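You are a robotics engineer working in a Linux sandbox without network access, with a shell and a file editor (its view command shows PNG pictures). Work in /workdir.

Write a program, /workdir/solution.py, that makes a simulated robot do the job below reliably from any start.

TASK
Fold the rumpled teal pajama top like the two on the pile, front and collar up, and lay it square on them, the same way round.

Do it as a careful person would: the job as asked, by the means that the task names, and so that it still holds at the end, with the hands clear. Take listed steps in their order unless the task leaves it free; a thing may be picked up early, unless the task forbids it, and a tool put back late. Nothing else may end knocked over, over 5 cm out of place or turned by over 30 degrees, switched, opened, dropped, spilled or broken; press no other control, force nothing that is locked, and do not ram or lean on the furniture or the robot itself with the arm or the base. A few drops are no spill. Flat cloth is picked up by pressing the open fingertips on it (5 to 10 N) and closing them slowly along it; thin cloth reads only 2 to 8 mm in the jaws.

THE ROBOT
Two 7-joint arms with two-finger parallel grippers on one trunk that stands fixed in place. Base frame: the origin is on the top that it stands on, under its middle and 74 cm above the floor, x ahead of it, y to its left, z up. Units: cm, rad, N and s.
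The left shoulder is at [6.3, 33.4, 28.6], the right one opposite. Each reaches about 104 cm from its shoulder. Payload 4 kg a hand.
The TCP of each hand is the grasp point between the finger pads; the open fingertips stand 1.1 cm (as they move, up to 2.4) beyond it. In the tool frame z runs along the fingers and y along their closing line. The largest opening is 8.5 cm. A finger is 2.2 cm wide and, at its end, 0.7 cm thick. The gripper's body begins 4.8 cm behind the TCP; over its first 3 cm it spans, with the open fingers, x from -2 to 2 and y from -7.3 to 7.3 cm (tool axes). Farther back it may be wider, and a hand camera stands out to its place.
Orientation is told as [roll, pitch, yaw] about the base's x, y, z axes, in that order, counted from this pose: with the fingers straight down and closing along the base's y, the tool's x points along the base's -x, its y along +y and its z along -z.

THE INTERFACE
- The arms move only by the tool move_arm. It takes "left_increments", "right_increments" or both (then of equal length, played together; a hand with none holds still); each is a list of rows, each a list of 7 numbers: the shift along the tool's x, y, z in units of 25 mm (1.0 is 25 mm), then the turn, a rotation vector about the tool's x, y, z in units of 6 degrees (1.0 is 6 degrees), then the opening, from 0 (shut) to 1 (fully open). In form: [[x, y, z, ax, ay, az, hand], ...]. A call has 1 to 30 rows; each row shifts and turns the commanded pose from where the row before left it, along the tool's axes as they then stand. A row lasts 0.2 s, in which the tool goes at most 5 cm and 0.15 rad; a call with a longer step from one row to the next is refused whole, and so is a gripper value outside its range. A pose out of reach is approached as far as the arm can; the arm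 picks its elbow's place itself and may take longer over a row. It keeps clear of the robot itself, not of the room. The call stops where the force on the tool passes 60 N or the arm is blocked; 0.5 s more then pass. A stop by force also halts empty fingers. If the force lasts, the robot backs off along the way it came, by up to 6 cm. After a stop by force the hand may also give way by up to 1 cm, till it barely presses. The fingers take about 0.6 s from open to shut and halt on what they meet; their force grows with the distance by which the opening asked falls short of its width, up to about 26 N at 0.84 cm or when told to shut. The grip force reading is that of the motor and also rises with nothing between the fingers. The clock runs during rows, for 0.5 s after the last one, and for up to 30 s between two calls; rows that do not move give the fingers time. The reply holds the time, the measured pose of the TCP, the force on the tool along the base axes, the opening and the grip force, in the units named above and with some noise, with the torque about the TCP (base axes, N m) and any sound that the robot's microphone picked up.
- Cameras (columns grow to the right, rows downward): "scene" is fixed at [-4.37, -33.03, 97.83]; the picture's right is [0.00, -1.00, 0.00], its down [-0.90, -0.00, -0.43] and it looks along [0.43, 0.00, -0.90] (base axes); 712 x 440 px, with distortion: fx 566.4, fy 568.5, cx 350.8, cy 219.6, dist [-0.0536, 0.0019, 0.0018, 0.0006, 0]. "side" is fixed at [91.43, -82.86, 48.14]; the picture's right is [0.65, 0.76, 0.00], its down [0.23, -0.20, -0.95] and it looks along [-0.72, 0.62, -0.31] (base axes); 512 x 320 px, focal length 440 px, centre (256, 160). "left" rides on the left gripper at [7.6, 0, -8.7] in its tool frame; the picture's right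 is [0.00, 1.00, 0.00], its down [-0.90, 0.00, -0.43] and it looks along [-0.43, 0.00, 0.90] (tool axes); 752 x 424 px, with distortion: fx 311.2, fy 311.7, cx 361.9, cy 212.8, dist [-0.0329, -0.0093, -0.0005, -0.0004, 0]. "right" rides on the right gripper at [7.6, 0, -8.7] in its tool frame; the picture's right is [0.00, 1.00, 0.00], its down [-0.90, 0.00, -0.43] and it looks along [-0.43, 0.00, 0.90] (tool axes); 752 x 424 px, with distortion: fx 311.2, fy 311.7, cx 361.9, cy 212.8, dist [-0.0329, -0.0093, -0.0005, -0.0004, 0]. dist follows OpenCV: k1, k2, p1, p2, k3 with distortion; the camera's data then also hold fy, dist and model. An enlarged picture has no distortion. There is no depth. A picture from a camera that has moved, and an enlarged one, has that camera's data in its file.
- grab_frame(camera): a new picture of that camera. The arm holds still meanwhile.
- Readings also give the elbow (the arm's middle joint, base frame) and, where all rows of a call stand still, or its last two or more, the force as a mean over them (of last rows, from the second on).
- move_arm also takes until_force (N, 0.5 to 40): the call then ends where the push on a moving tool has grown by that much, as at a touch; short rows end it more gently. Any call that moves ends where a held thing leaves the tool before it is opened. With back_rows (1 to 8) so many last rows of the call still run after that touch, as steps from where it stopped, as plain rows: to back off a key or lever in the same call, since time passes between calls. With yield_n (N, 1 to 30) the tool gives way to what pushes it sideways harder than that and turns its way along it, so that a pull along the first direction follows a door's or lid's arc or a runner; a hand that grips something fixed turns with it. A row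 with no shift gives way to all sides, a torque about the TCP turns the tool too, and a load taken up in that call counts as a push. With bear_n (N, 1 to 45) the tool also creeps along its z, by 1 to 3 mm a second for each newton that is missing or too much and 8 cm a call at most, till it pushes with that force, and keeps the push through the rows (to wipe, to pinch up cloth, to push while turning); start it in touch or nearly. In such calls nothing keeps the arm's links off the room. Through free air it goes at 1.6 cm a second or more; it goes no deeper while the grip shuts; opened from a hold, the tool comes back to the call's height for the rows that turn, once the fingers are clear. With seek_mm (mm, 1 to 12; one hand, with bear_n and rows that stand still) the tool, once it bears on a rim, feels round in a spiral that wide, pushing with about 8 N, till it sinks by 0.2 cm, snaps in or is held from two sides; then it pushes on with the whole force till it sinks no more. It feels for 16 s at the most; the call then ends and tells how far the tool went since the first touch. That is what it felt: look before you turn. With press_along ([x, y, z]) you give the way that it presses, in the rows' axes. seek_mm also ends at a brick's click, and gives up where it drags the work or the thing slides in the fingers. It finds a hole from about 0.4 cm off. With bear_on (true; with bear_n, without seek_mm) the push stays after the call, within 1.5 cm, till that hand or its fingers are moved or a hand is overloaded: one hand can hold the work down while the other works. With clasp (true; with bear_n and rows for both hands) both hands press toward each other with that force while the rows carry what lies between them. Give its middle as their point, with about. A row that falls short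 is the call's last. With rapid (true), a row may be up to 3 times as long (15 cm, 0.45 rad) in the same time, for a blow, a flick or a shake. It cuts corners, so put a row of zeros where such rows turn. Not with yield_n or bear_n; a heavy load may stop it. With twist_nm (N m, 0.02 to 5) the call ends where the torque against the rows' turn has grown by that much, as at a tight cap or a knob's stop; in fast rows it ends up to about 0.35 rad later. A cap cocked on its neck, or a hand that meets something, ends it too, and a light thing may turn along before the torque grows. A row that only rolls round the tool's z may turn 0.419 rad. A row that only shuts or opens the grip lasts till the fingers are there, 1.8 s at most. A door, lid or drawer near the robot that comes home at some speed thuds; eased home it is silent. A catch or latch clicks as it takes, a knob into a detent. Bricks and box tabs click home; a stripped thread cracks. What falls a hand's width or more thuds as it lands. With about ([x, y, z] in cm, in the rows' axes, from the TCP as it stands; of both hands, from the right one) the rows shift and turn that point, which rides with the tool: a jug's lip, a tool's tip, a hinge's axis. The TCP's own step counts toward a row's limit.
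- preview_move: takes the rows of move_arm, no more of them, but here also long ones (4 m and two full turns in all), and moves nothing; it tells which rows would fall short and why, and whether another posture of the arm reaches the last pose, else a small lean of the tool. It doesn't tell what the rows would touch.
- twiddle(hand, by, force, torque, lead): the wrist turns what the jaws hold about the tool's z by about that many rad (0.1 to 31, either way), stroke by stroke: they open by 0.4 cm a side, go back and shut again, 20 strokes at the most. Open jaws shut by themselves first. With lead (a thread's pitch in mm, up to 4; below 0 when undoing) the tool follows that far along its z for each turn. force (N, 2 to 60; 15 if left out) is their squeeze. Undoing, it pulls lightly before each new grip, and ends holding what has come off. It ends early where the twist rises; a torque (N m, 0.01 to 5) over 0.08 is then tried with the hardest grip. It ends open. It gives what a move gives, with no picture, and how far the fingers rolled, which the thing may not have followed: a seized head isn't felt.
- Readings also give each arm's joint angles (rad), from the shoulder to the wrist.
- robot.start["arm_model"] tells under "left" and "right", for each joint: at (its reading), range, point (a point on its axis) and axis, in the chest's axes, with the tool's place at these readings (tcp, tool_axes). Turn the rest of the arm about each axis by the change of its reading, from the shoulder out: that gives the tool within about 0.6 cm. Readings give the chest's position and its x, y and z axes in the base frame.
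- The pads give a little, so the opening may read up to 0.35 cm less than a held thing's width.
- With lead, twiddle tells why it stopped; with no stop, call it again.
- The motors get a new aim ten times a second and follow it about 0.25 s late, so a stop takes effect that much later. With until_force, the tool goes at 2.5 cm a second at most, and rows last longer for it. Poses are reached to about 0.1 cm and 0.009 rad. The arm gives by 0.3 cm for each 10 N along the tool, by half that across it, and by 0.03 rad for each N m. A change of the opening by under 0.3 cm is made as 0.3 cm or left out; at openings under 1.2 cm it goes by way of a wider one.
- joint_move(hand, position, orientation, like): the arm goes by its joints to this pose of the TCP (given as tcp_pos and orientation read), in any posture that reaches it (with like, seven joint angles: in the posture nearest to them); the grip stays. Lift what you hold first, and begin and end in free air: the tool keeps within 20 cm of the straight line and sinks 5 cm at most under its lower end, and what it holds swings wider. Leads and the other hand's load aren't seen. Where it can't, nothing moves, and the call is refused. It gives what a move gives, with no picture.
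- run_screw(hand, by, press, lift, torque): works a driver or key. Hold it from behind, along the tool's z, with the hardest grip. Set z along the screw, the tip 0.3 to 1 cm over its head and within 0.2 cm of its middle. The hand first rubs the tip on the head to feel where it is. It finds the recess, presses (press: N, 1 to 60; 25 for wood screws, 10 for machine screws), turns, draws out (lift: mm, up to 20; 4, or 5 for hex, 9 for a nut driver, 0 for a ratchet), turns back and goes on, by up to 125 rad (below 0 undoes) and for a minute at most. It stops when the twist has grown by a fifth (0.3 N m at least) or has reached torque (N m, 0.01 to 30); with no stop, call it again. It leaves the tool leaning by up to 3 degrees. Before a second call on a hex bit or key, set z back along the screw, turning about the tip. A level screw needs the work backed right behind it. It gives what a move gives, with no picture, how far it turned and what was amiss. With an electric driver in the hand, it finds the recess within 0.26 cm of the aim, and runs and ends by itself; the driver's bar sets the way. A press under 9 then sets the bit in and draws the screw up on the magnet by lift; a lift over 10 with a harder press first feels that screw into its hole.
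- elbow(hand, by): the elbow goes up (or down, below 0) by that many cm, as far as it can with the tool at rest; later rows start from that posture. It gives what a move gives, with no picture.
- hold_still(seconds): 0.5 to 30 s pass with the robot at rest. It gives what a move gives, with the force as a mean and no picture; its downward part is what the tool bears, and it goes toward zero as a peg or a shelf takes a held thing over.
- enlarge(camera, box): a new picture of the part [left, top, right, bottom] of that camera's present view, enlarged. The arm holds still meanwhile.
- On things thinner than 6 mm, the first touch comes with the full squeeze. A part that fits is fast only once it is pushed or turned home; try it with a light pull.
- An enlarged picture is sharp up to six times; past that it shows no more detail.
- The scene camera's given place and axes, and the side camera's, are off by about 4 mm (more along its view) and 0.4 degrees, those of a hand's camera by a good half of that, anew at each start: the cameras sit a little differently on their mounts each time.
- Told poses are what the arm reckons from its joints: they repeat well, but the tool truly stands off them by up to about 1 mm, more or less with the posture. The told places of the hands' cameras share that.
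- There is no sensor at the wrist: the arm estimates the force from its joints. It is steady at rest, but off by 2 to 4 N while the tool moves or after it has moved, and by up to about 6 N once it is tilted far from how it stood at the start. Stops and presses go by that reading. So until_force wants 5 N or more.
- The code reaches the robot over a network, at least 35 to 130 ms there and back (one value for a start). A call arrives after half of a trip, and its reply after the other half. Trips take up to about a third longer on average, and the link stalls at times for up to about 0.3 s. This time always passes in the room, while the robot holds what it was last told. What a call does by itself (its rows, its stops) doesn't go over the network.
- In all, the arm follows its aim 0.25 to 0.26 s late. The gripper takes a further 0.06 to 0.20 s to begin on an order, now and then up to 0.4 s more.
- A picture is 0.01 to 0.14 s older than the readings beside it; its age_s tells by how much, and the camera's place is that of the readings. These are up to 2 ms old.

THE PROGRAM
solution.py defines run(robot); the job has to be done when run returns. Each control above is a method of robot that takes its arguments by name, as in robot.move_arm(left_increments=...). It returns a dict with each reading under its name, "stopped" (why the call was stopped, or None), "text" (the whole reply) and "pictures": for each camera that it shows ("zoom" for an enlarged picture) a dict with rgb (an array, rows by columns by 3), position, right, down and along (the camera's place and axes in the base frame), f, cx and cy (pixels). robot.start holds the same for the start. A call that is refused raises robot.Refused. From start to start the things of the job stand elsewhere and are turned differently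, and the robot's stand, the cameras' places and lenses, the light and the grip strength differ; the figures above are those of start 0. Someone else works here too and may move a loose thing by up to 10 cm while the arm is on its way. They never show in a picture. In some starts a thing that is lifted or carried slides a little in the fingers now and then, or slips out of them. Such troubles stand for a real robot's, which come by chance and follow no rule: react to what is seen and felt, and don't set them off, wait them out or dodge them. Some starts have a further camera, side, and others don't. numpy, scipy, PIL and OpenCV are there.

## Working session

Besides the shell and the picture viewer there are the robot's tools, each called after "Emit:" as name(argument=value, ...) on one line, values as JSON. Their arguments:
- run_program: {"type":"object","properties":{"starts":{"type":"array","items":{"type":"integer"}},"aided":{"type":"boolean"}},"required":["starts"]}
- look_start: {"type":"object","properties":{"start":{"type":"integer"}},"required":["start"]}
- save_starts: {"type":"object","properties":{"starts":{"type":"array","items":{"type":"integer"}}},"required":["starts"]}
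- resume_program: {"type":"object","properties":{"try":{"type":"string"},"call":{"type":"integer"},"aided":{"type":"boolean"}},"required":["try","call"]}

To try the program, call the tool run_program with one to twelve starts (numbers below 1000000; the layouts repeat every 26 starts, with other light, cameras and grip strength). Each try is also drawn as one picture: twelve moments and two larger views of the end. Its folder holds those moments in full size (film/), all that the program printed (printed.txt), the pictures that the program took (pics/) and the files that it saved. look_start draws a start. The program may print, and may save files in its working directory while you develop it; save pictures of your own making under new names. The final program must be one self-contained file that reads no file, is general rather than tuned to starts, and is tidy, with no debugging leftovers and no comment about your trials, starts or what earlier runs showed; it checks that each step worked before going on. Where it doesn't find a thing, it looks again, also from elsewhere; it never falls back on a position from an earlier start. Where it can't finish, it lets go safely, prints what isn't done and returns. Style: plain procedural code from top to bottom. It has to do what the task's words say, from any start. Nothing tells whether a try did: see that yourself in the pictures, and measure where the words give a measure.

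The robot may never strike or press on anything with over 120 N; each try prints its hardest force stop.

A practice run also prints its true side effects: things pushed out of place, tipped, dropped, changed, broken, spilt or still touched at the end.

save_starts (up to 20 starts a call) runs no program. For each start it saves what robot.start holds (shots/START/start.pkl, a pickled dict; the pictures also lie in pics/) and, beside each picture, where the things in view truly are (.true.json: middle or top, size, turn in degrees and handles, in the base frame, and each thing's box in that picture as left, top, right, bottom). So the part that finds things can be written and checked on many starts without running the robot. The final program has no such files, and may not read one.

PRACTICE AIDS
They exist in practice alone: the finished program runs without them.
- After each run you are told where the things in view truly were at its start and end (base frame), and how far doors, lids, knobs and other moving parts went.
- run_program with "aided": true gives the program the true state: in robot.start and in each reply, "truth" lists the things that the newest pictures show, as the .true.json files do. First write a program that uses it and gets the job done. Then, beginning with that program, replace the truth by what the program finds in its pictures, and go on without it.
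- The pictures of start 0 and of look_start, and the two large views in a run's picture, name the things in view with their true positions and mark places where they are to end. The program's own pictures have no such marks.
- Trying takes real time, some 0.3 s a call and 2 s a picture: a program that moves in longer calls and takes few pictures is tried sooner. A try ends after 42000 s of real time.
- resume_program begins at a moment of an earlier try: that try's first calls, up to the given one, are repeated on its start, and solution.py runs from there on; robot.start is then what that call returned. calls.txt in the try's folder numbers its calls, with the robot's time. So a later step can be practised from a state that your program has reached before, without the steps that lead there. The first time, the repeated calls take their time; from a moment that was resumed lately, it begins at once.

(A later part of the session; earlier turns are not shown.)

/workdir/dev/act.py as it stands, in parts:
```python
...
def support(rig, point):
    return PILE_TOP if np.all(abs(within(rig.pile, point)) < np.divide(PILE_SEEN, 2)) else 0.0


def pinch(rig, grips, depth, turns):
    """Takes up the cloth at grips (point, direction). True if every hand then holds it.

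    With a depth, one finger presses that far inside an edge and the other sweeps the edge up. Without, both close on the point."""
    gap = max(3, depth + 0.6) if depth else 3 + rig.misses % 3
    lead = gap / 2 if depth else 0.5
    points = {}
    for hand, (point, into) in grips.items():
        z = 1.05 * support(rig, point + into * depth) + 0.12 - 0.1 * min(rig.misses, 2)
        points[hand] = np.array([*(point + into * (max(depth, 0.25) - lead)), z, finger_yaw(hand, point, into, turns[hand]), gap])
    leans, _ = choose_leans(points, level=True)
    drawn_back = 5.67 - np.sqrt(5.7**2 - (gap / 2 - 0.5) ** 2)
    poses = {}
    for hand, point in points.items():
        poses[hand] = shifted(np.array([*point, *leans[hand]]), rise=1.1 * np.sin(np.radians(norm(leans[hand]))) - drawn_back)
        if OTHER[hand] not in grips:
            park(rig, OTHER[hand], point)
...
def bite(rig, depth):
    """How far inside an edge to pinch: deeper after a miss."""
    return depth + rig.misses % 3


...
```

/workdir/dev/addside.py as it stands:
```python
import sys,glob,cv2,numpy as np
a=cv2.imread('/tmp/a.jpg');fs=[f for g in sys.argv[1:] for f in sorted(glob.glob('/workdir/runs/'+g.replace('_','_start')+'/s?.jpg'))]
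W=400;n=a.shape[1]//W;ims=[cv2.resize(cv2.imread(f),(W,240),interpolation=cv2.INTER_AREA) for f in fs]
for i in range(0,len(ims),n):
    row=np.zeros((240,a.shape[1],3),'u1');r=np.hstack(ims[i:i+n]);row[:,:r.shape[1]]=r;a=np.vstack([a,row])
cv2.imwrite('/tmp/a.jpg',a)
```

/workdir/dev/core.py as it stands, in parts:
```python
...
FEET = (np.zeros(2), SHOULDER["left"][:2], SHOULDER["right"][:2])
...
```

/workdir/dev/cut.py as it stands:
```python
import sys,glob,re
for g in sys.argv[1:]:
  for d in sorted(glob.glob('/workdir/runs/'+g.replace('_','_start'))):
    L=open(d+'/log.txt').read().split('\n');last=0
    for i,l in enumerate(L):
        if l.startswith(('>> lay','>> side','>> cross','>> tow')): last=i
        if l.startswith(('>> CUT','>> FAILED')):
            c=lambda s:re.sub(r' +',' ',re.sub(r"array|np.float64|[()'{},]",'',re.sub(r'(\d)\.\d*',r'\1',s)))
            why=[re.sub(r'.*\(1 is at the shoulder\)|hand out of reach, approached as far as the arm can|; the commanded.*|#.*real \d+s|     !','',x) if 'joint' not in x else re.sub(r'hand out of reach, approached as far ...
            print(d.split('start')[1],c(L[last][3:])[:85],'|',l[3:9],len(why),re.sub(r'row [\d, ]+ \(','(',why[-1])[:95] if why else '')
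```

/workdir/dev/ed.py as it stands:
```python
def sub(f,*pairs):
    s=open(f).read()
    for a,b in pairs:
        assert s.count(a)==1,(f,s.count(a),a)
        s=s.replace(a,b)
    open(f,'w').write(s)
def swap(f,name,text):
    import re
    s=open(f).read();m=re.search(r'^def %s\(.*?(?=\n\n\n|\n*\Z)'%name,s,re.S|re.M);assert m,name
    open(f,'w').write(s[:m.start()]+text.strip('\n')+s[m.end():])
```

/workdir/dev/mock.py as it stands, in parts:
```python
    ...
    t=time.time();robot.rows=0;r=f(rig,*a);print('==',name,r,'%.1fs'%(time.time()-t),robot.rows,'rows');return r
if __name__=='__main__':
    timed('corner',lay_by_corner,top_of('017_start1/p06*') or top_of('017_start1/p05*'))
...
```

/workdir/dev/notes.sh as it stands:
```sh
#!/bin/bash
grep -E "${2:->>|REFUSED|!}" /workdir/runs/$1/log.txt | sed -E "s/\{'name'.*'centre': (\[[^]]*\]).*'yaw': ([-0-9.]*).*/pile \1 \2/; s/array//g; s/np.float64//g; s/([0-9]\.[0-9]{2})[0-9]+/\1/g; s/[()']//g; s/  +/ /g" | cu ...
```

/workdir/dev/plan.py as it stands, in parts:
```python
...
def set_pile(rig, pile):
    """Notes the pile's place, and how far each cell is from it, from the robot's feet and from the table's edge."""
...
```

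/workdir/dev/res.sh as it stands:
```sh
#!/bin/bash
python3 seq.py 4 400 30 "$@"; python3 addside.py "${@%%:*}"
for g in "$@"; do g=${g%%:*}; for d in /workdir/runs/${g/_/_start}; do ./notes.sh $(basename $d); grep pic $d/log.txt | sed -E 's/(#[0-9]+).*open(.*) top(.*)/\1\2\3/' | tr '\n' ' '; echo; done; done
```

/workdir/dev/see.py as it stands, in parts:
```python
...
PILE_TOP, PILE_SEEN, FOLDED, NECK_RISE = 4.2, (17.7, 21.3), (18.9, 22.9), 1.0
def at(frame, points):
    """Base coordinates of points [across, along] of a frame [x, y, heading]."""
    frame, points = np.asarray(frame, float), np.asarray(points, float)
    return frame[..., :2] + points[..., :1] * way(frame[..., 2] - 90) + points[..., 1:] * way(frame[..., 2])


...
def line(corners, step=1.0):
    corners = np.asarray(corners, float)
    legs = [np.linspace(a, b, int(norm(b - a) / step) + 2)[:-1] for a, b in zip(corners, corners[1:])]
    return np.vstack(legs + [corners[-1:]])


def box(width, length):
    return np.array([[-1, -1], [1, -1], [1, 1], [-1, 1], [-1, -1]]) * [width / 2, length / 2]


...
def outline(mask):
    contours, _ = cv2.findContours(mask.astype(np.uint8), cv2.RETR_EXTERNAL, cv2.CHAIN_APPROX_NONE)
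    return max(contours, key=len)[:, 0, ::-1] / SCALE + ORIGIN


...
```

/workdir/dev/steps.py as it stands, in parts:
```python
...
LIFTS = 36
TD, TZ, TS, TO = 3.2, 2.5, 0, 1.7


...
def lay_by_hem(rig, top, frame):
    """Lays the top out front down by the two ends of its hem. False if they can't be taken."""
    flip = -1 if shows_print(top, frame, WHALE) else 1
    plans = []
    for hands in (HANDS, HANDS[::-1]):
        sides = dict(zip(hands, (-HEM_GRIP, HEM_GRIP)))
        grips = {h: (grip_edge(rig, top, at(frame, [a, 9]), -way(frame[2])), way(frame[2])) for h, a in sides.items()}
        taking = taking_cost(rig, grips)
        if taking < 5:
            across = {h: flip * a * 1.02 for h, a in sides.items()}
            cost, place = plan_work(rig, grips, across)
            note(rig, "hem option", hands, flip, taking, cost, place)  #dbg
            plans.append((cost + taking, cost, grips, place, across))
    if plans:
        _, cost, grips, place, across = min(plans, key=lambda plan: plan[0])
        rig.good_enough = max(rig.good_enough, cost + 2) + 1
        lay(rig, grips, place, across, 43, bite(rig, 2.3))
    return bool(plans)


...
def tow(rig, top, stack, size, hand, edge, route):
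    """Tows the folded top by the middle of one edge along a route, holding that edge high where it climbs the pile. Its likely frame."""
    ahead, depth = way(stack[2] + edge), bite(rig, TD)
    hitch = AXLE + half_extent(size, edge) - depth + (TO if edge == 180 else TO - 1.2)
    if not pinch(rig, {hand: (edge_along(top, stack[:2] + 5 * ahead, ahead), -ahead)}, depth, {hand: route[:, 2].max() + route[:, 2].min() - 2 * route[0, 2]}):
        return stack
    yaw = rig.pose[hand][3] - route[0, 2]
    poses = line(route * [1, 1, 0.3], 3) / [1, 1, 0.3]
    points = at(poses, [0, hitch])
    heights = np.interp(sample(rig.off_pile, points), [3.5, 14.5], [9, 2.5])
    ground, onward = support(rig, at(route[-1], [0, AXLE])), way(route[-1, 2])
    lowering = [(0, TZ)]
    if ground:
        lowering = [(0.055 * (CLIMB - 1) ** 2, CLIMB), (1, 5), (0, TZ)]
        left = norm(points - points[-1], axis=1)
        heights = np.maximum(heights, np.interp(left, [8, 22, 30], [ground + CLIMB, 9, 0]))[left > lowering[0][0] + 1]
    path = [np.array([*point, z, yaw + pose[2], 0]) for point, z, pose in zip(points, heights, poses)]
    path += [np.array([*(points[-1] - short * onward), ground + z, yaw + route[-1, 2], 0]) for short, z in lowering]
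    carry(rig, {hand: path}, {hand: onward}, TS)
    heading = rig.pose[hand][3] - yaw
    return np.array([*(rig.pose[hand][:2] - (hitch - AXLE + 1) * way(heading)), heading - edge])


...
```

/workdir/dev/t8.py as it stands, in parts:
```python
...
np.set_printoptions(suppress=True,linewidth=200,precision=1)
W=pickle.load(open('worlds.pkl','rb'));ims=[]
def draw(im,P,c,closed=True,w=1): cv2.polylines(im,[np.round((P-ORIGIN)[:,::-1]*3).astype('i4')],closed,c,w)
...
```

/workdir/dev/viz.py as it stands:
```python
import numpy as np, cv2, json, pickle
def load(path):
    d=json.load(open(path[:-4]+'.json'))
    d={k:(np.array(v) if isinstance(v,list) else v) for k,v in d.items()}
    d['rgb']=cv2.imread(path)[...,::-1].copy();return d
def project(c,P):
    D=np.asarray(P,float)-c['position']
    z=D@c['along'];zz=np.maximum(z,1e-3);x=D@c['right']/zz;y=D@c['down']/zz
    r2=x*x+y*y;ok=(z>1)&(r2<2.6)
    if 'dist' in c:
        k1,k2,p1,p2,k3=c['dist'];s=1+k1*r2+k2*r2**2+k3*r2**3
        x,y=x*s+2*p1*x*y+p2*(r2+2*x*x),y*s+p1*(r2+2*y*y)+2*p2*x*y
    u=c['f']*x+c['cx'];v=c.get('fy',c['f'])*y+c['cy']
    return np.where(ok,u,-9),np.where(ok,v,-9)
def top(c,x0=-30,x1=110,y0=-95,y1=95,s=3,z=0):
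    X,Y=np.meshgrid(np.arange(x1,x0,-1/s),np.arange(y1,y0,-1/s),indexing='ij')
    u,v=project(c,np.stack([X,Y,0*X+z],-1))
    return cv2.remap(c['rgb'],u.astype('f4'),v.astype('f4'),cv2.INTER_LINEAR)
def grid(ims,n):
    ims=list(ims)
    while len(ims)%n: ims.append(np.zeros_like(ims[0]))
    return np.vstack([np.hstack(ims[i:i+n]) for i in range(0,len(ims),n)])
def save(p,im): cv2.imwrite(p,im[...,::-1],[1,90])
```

Emit:
resume_program(try="037_start52", call=145, aided=true)

```text
start 52: the program ran to its end; ended at 462 s after 13 calls; force stops 0; side effects: none; picture: runs/040_start52/film.png
truly, at the start (base frame, cm): teal pajama top middle [30.4, -25.7, 2.2], its own corners (two of the hem, then the upper outer ends) [[31.8, -31.1, 0.3], [29.9, -25.2, 0.2], [37.1, -23.6, 0.1], [18.3, -28.0, 0.2]], the middle of its top edge [27.8, -20.6, 0.2], 22% lying open; folded pajama top middle [57.7, -26.4, 3.1], turned 1.0 degrees; folded pajama top middle [57.6, -25.6, 1.0], turned -1.0 degrees
truly, at the end (base frame, cm): teal pajama top middle [57.7, -26.9, 5.4], its own corners (two of the hem, then the upper outer ends) [[54.6, -19.0, 5.0], [61.3, -19.4, 5.0], [64.1, -25.6, 5.6], [60.6, -23.8, 4.7]], the middle of its top edge [56.2, -14.5, 3.6], 30% lying open; folded pajama top middle [57.7, -26.4, 3.1], turned 1.0 degrees; folded pajama top middle [57.6, -25.6, 1.0], turned -1.0 degrees
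```

Emit:
resume_program(try="037_start52", call=145, aided=true)

```text
start 52: the program ran to its end; ended at 462 s after 13 calls; force stops 0; side effects: none; picture: runs/041_start52/film.png
truly, at the start (base frame, cm): teal pajama top middle [30.4, -25.7, 2.2], its own corners (two of the hem, then the upper outer ends) [[31.8, -31.1, 0.3], [29.9, -25.2, 0.2], [37.1, -23.6, 0.1], [18.3, -28.0, 0.2]], the middle of its top edge [27.8, -20.6, 0.2], 22% lying open; folded pajama top middle [57.7, -26.4, 3.1], turned 1.0 degrees; folded pajama top middle [57.6, -25.6, 1.0], turned -1.0 degrees
truly, at the end (base frame, cm): teal pajama top middle [57.7, -26.4, 5.5], its own corners (two of the hem, then the upper outer ends) [[54.4, -18.5, 5.6], [61.4, -18.7, 5.2], [64.1, -25.0, 5.6], [60.5, -23.1, 4.7]], the middle of its top edge [56.2, -14.7, 3.2], 29% lying open; folded pajama top middle [57.7, -26.4, 3.1], turned 1.0 degrees; folded pajama top middle [57.6, -25.6, 1.0], turned -1.0 degrees
```

Emit:
resume_program(try="038_start52", call=155, aided=true)

```text
start 52: the program ran to its end; ended at 513 s after 21 calls; force stops 0; side effects: none; picture: runs/042_start52/film.png
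truly, at the start (base frame, cm): teal pajama top middle [30.4, -25.7, 2.2], its own corners (two of the hem, then the upper outer ends) [[31.8, -31.1, 0.3], [29.9, -25.2, 0.2], [37.1, -23.6, 0.1], [18.3, -28.0, 0.2]], the middle of its top edge [27.8, -20.6, 0.2], 22% lying open; folded pajama top middle [57.7, -26.4, 3.1], turned 1.0 degrees; folded pajama top middle [57.6, -25.6, 1.0], turned -1.0 degrees
truly, at the end (base frame, cm): teal pajama top middle [57.7, -27.8, 5.5], its own corners (two of the hem, then the upper outer ends) [[55.0, -20.8, 5.2], [64.3, -21.4, 4.9], [63.0, -25.5, 5.5], [58.5, -26.6, 7.1]], the middle of its top edge [58.2, -14.6, 4.2], 31% lying open; folded pajama top middle [57.7, -26.4, 3.1], turned 1.0 degrees; folded pajama top middle [57.6, -25.6, 1.0], turned -1.0 degrees
```

```bash
cd /workdir/dev; ./res.sh '039_52' '04[012]_52'
```

```text
>> STACK mid [39.88 36.68] 1.2 [40.01 37.23 82.11] [20.19 23.32] out 0.23 on pile [-16.57 63.93] -8.89 None
>> tow [ 40.9 43.67 262.11 40.9 43.67 310.84 48.98 34.33 310.84 48.98 34.33 289.08 57.05 10.99 289.08 57.05 10.99 271. 57.59 -19.9 271. ]
>> STACK mid [ 57.6 -26.05] 5.4 [ 57.59 -25.59 90.18] [19.81 22.99] out 0.91 on pile [-0.1 0.81] -0.82 pile [57.7, -26.4, 3.1] 1.0
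#3 0.31 3.6 #13 0.29 7.8 
>> STACK mid [39.84 36.69] 1.2 [39.98 37.25 81.66] [20.21 23.28] out 0.26 on pile [-16.61 63.94] -9.34 None
>> tow [ 40.92 43.68 261.66 40.92 43.68 310.8 48.99 34.34 310.8 48.99 34.34 289.05 57.05 10.99 289.05 57.05 10.99 271. 57.59 -19.9 271. ]
>> STACK mid [ 57.63 -25.91] 5.4 [ 57.61 -25.48 91.38] [19.73 23.2 ] out 0.58 on pile [-0.08 0.93] 0.38 pile [57.7, -26.4, 3.1] 1.0
#3 0.31 3.6 #13 0.3 7.8 
>> STACK mid [39.86 36.69] 1.2 [39.99 37.24 81.69] [20.23 23.27] out 0.24 on pile [-16.6 63.94] -9.31 None
>> tow [ 40.93 43.67 261.69 40.93 43.67 310.79 48.99 34.33 310.79 48.99 34.33 289.05 57.05 10.99 289.05 57.05 10.99 271. 57.59 -19.9 271. ]
>> STACK mid [ 57.67 -25.72] 5.4 [ 57.65 -25.28 91.96] [19.59 22.73] out 0.71 on pile [-0.03 1.13] 0.96 pile [57.7, -26.4, 3.1] 1.0
#3 0.31 3.6 #13 0.29 7.6 
>> STACK mid [ 58.34 -26.69] 5.4 [ 58.42 -26.26 83.64] [18.96 24.39] out 0.43 on pile [0.72 0.13] -7.36 pile [57.7, -26.4, 3.1] 1.0
>> square 1.68 [-9.2 7.32]
>> STACK mid [ 58.03 -26.5 ] 5.4 [ 58.06 -26.09 85.32] [19.32 24.26] out 0.46 on pile [0.36 0.3 ] -5.68 pile [57.7, -26.4, 3.1] 1.0
>> square 1.09 [-9.6 7.28]
>> STACK mid [ 57.99 -26.4 ] 5.4 [ 57.96 -25.97 86.1 ] [19.28 24.35] out 0.64 on pile [0.27 0.42] -4.9 pile [57.7, -26.4, 3.1] 1.0
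#3 0.3 8.1 #12 0.3 7.9 #21 0.31 7.8 
```

View /tmp/a.jpg

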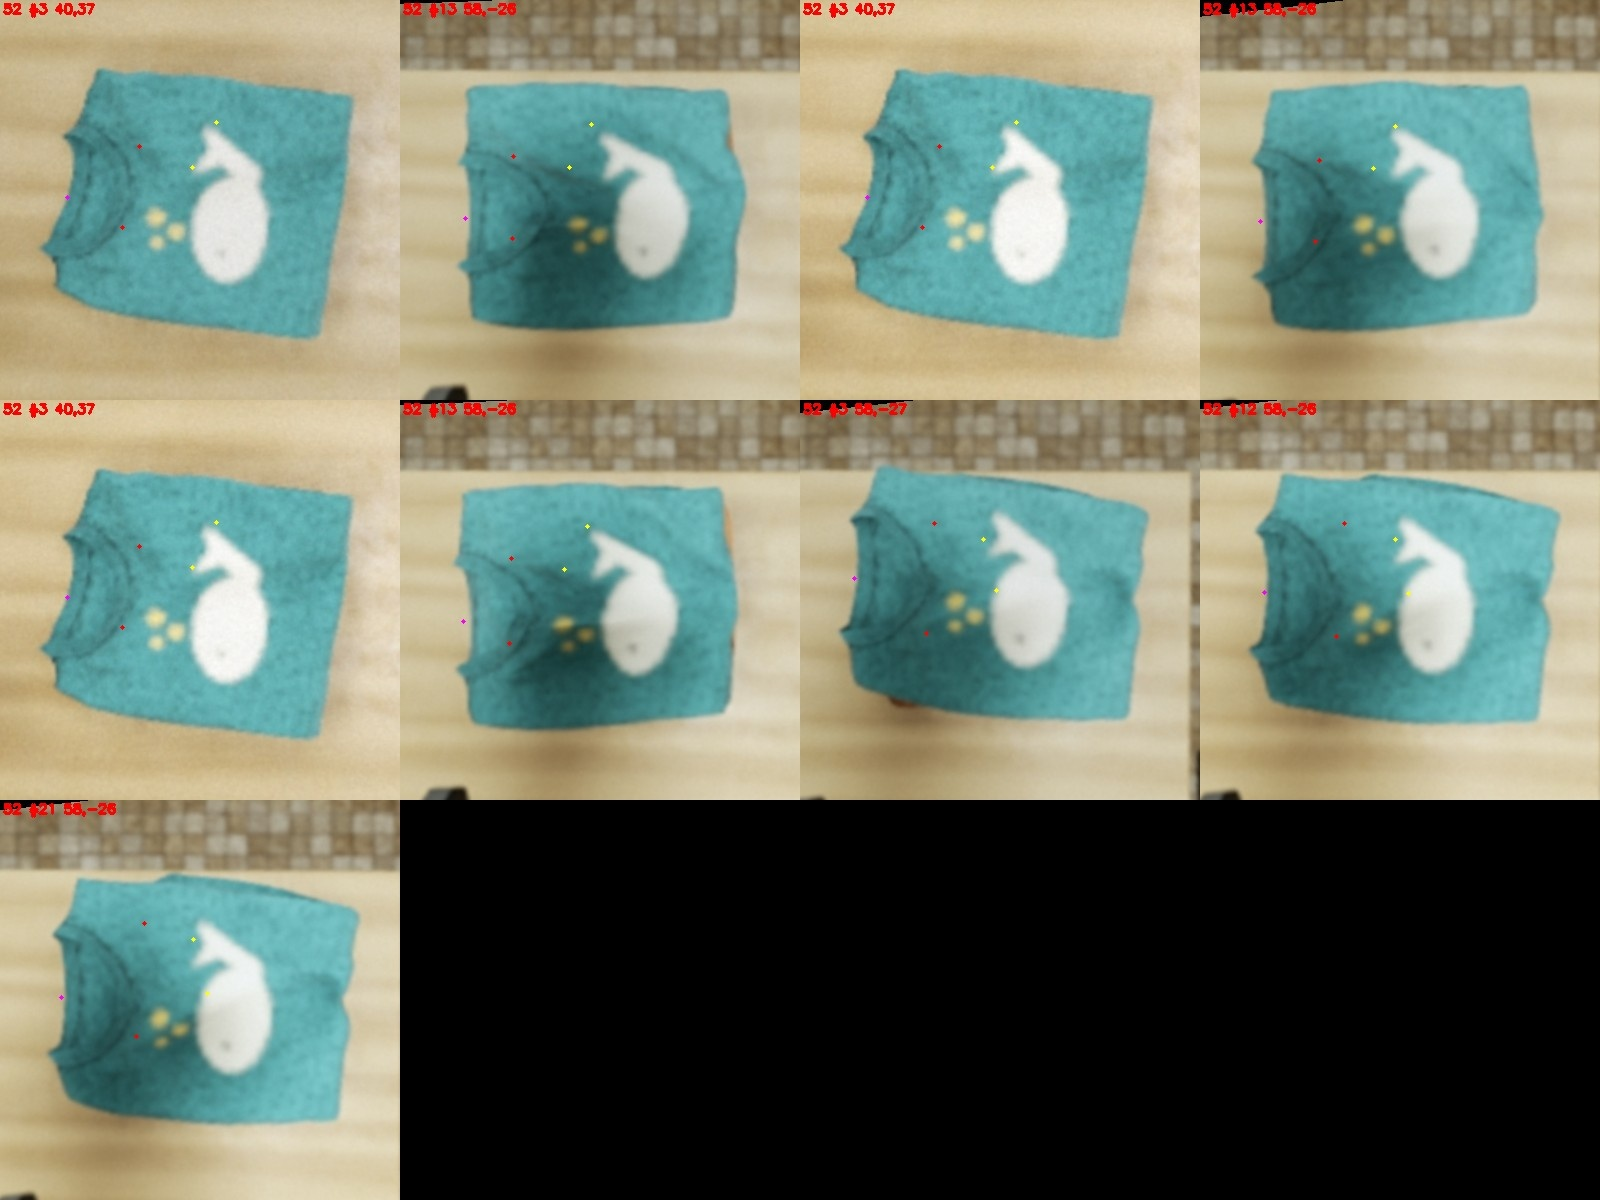

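```bash
cd /workdir/dev; grep -E ">> pile|^#" ../runs/023_start55/log.txt | grep -B1 ">> pile" | sed -E "s/\{'name'.*'centre': (\[[^]]*\]).*'yaw': ([-0-9.]*).*/pile \1 \2/" | cut -c1-120 | head -20; for d in ../runs/0{17,20,21,23}_*; do echo $(basename $d) $(grep -o "'centre': \[[^]]*\]" $d/log.txt | uniq | cut -c10-); done | awk 'NF>4'; grep -A12 ">> square" ../runs/042_start52/log.txt | grep -A1 move_arm | cut -c1-130 | head -20
```

```text
#26 pic p07 right [[58.3, -52.1, 0.3], [52.6, -49.9, 0.2], [55.8, -43.3, 0.1], [47.5, -60.7, 0.2]] neck [47.6, -48.7, 0.
>> pile [ 77.33 -31.33] [ 80.19 -33.95 136.37] pile [80.7, -34.4, 3.1] 46.0
--
#104 pic p18 right [[49.5, 5.1, 1.0], [53.8, 1.4, 0.7], [46.8, -3.2, 0.5], [45.4, 0.7, 0.5]] neck [56.8, 8.4, 0.1] open 
>> pile [ 80.19 -33.95] [ 80.3  -34.01 137.14] pile [80.7, -34.4, 3.1] 46.0
--
#115 pic p20 right [[54.3, -12.3, 0.8], [58.3, -8.3, 0.7], [62.2, -15.5, 0.5], [58.7, -16.6, 0.7]] neck [51.4, -5.0, 0.2
>> pile [ 80.3  -34.01] [ 80.33 -34.02 136.68] pile [80.7, -34.4, 3.1] 46.0
--
#125 pic p22 right [[77.2, -31.7, 5.3], [80.6, -29.8, 4.9], [84.0, -36.4, 5.4], [81.5, -35.8, 5.3]] neck [74.7, -24.4, 4
>> pile [ 80.33 -34.02] None pile [80.7, -34.4, 3.1] 46.0
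--
#128 pic p23 right [[77.2, -31.7, 5.3], [80.6, -29.8, 4.9], [84.0, -36.4, 5.4], [81.5, -35.8, 5.3]] neck [74.7, -24.4, 4
>> pile [ 80.33 -34.02] None pile [80.7, -34.4, 3.1] 46.0
>> pile not confirmed
020_start1 [84.2, -30.9, 3.1] [86.0, -32.5, 3.1]
021_start1 [84.2, -30.9, 3.1] [86.1, -32.5, 3.1]
021_start25 [27.3, 45.3, 3.1] [26.1, 46.2, 3.1]
021_start4 [56.4, 27.7, 3.1] [56.2, 29.4, 3.1]
023_start52 [57.7, -26.4, 3.1] [57.7, -26.5, 3.1]
023_start75 [46.4, 27.7, 3.1] [46.3, 28.3, 3.1]
#6 move_arm t=472.2 (+1.8, 6 rows) real 10s 
     l [51.05, -18.12, 6.89] [ 0. -0. 83.] F [-0.6, 0.4, 1.6] gap 3.12 0.1 q [ 0.9  1.1  0.3  0.7 -0.3  1.3  0.9]
#7 move_arm t=473.3 (+1.1, 2 rows) real 18s 
     l [52.47, -18.24, 6.99] [ 0.  0. 84.] F [-0.8, 1.3, 0.5] gap 0.39 26.8 q [ 0.9  1.2  0.3  0.6 -0.3  1.4  0.9]
#8 move_arm t=475.5 (+2.2, 8 rows) real 24s 
     l [48.29, -17.7, 19.05] [ 0.  0. 84.] F [0.4, 0.2, -3.0] gap 4.52 0.0 q [ 1.   1.   0.3  0.7 -0.2  1.5  0.9]
--
#15 move_arm t=498.4 (+1.8, 6 rows) real 7s 
     l [50.02, -18.18, 6.88] [-0.  0. 85.] F [2.8, -0.4, 0.7] gap 3.12 0.2 q [ 1.   1.1  0.3  0.8 -0.3  1.3  0.9]
#16 move_arm t=499.4 (+1.0, 2 rows) real 15s 
     l [51.48, -18.26, 6.96] [ 0.  0. 85.] F [-1.0, -0.1, 0.2] gap 0.39 27.2 q [ 0.9  1.1  0.3  0.7 -0.3  1.3  0.9]
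#17 move_arm t=501.6 (+2.2, 8 rows) real 24s 
     l [47.93, -17.93, 19.11] [-0.  0. 85.] F [1.5, -0.3, -1.7] gap 4.52 0.1 q [ 1.   1.   0.3  0.7 -0.3  1.5  0.9]
```

```bash
cd /workdir/dev; cat > /tmp/e.py <<'E'
from ed import *
sub('steps.py',('bite(rig, TD)','bite(rig, 2.3)'),('lowering = [(0, TZ)]','lowering = [(0, 2)]'),('(1, 5), (0, TZ)]','(1, 5), (0, 2)]'),('{hand: onward}, TS)','{hand: onward}, 0)'),('(TO if edge == 180 else TO - 1.2)','(1.6 if edge == 180 else 0.5)'),('\nTD, TZ, TS, TO = 3.2, 2.5, 0, 1.7',''))
sub('act.py',('1.05 * support(rig, point + into * depth) + 0.12','support(rig, point + into * depth) + 0.12'))
E
PYTHONPATH=. python3 /tmp/e.py; cat t8.py; cat > tw.py <<'E'
import pickle
from steps import *
W=pickle.load(open('worlds.pkl','rb'))
def world(k):
    T,F=W[k];rig=SimpleNamespace(table=T,avoided=[],released=[],misses=0);set_pile(rig,F);return rig
S=4
def px(p): p=np.asarray(p);return np.round(np.stack([(80-p[...,1])*S,(85-p[...,0])*S],-1)).astype(np.int32)
def canvas(rig,name):
    im=np.full((125*S,160*S,3),90,'u1');cv2.fillPoly(im,[px(outline(rig.table))],(190,215,235))
    for x in range(-40,90,20): cv2.line(im,px([x,80]),px([x,-80]),(150,150,150));cv2.putText(im,str(x),px([x,80]),0,.4,(0,0,0))
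    for y in range(-80,90,20): cv2.line(im,px([85,y]),px([-40,y]),(150,150,150));cv2.putText(im,str(y),px([-38,y]),0,.4,(0,0,0))
    cv2.fillPoly(im,[px(at(rig.pile,box(*FOLDED)))],(60,140,255));cv2.line(im,px(rig.pile[:2]),px(at(rig.pile,[0,11])),(0,0,0),2)
    for f in FEET: cv2.circle(im,px(f),5*S,(40,40,40),-1)
    cv2.putText(im,str(name),(40,20),0,.6,(0,0,255),2);return im
if __name__=='__main__':
    ims=[canvas(world(k),k) for k in (2,14,5,24)];cv2.imwrite('/tmp/a.jpg',np.vstack([np.hstack(ims[:2]),np.hstack(ims[2:])]))
E
python3 tw.py
```

```text
import glob,pickle,time,sys
from plan import *
import viz
np.set_printoptions(suppress=True,linewidth=200,precision=1)
W=pickle.load(open('worlds.pkl','rb'));ims=[]
def draw(im,P,c,closed=True,w=1): cv2.polylines(im,[np.round((P-ORIGIN)[:,::-1]*3).astype('i4')],closed,c,w)
for s,(T,F) in W.items():
    rig=SimpleNamespace(table=T,avoided=[]);set_pile(rig,F)
    im=np.dstack([T*120+60]*3).astype('u1');im[rig.clear<0]=(200,120,40)
    for sg in (1,-1):
        t=time.time();across={'left':-sg*HEM_GRIP,'right':sg*HEM_GRIP}
        grips={'left':(np.array([35,14.]),np.array([1.,0])),'right':(np.array([35,-14.]),np.array([1.,0]))}
        c,fr=plan_work(rig,grips,across);flat=np.array([*at(fr,[0,-2.3]),fr[2]]);cr=plan_cross(rig,flat);tw=plan_tow(rig,stack_at(flat,cr[1]))
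        print(s,sg,'cost %.1f'%c,flat,'room %.1f fold %.1f lay %.1f tow %.1f'%(fold_room(rig,flat[None])[0],fold_effort(flat),lay_effort(grips,fr,across,43),tw[0]),'cross %.1f %d'%cr,tw[1:3],'%.1fs'%(time.time()-t))
        col=(0,255,255) if sg==1 else (255,0,255)
        draw(im,at(flat,np.vstack([HALF,np.multiply(HALF[::-1],[-1,1])])),col,w=2 if sg==1 else 1)
        if sg==1:
            for k in tw[3]: draw(im,at(k,box(19,22)+[0,AXLE] if tw[2]==180 else box(22,19)+[0,AXLE]),(0,0,255))
    im=im[60:480,60:600][::-1,::-1].copy();cv2.putText(im,str(s),(5,25),0,.9,(255,0,0),2);ims.append(im)
viz.save('/tmp/a.jpg',cv2.resize(viz.grid(ims,4),None,fx=.8,fy=.8,interpolation=cv2.INTER_AREA))
```

View /tmp/a.jpg

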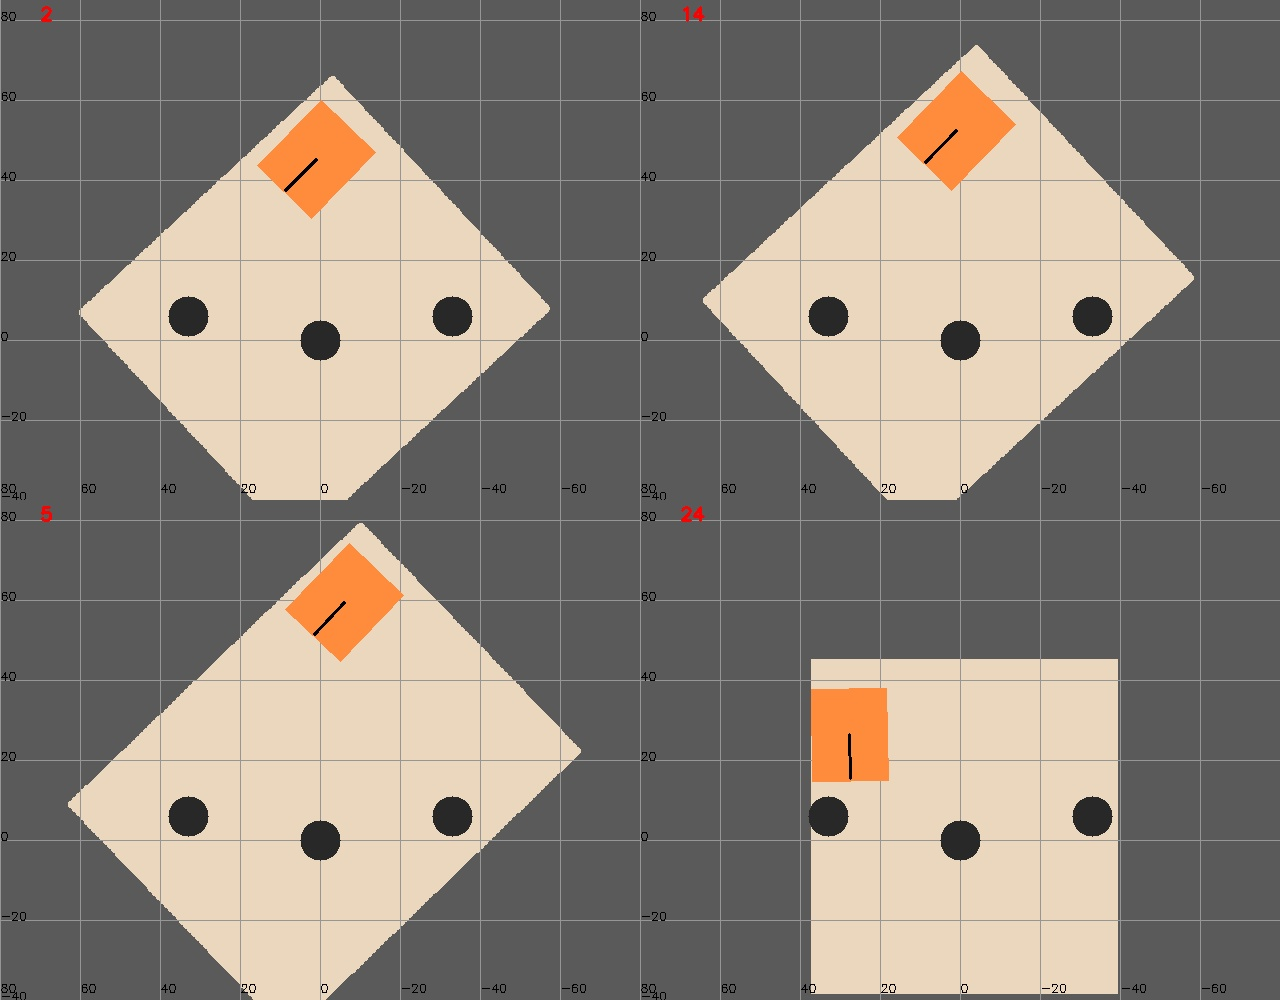

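```bash
cd /workdir/dev; python3 seq.py 8 225 38 '023_57:STATE' '023_71:STATE' '023_76:STATE'; python3 cut.py '023_*' | cut -c1-260
```

```text
54 lay left: [ 8 17] right: [ 27 -19] [ 16 23 -87 ] [22 -22] 41 turn [64 58] | FAILED 2  right : (row 1: the arm would meet the other arm; short by 1.5 cm and 0.0 rad)
54 lay left: [ 8 17] right: [ 27 -19] [ 16 23 -87 ] [22 -22] 41 turn [64 64] | CUT SH 1  left : (row 3: the arm would meet the robot's body; short by 0.8 cm and 0.07 rad)
54 lay right: [19 -7] left: [19 30] [ 9 -3 -45] [-20 20] 41 turn [-41 -98] | CUT SH 1  right : (row 9: the arm would meet the robot's body; short by 1.9 cm and 0.122 rad)
54 lay right: [ 9 -14] left: [33 22] [ 16 23 -87 ] [22 -22] 41 turn [121 107] | CUT SH 7  stops so far: 1
54 lay left: [-4 -4] [ 23 29 -100 ] [0] 53 turn [-70] | FAILED 5  stops so far: 1
54 lay left: [-4 -4] [ 23 29 -100 ] [0] 53 turn [-69] | FAILED 5  stops so far: 1
54 lay right: [ 9 -17] left: [25 16] [ 20 20 -95] [-20 20] 41 turn [-97 -89] | CUT SH 7  stops so far: 1
57 lay right: [ 31 -37] [ 13 14 -57 ] [0] 53 turn [73] | CUT SH 2  stopped in (right hand): the held thing left the tool
57 lay right: [ 3 -15] left: [38 8] [ 37 -36 124] [22 -22] 41 turn [ 8 25] | CUT SH 2  right : (row 1: the arm would meet the robot's body; short by 3.9 cm and 0.105 rad)
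57 lay right: [ 23 -34] left: [28 1] [ 37 -36 124] [19 -19] 41 turn [-43 -41] | CUT SH 2  right : (row 1: the arm would meet the robot's body; short by 1.9 cm and 0.122 rad)
57 lay left: [ 7 19] right: [ 34 -14 ] [ 37 -36 124] [22 -22] 41 turn [-100 -89] | CUT SH 7  stops so far: 1
57 lay right: [ 3 -17] left: [32 16 ] [ 37 -36 124] [22 -22] 41 turn [ -8 -25] | CUT SH 8  stops so far: 2
57 lay right: [ 21 -33 ] left: [31 6] [ 37 -36 124] [21 -21] 41 turn [-25 -29] | CUT SH 8  stops so far: 2
58 tow 6 right 180 [ 37 -37 475 37 -37 504 12 -20 504 12 -20 531 -12 -16 531 -12 -16 450 | CUT SH 1  right : (row 6: the arm would meet the robot's body; short by 1.7 cm and 0.0 rad)
59 lay left: [31 16] right: [11 -1] [ 49 2 -137 ] [13 -13] 43 turn [90 90] | CUT SH 1  right : (row 14: joint 1 at its end ; short by 1.4 cm and 0.0 rad)
59 lay left: [30 17] right: [10 -1] [ 49 2 -137 ] [13 -13] 43 turn [88 88] | CUT SH 1  right : (row 14: joint 1 at its end ; short by 1.4 cm and 0.0 rad)
64 lay left: [34 20] right: [24 -6] [ 43 -23 125] [13 -13] 43 turn [-50 -50] | FAILED 0 
71 lay left: [ 31 -24] [ 7 -18 61] [0] 53 turn [-6] | CUT SH 1  left : (row 21: the arm would meet the other arm; short by 1.5 cm and 0.0 rad)
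71 lay left: [26 -8] [ 7 -18 61] [0] 53 turn [-49] | CUT SH 1  left : (row 16: the arm would meet the other arm; short by 1.7 cm and 0.0 rad)
71 lay right: [40 23] left: [38 26 ] [ 19 -19 84] [-2 2] 41 turn [-0 92] | FAILED 1 REFUSED joint_move it found no way there; nothing moved
71 lay left: [ 0 -11] right: [ 33 -32 ] [ 19 23 -84] [20 -20] 41 turn [19 43 ] | CUT SH 2  left : (row 1: the arm would meet the robot's body; short by 4.0 cm and 0.052 rad)
71 lay left: [ 7 -3] [ 7 -18 61] [0] 53 turn [30] | FAILED 1  left : (row 4: the arm would meet the robot's body; short by 0.9 cm and 0.0 rad)
71 lay right: [ 7 -4] left: [44 6] [ 12 -26 40 ] [-20 20] 41 turn [ 93 103] | FAILED 1  right : (row 4: the arm would meet the robot's body; short by 1.8 cm and 0.0 rad)
75 lay left: [31 17] right: [18 -6] [ 22 -22 45] [-13 13] 43 turn [59 59] | FAILED 0 
75 cross 4 | FAILED 0 
76 lay right: [ 25 -33] left: [31 9] [ 18 -27 83 ] [-22 22] 41 turn [106 84] | CUT SH 1  left : (row 4: the arm would meet the robot's body; short by 3.6 cm and 0.07 rad)
76 lay left: [27 5] [ 26 -33 85] [0] 53 turn [39] | CUT SH 2  stopped in (left hand): the held thing left the tool
76 lay right: [ 29 -36] left: [24 6] [ 18 -27 83 ] [-22 22] 41 turn [48 86] | CUT SH 1  left : (row 2: the arm would meet the robot's body; short by 3.6 cm and 0.07 rad)
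76 lay left: [0 5] [ 19 -33 77 ] [0] 53 turn [-85] | FAILED 3  left : (row 5: the arm would meet the robot's body; short by 2.2 cm and 0.0 rad)
```

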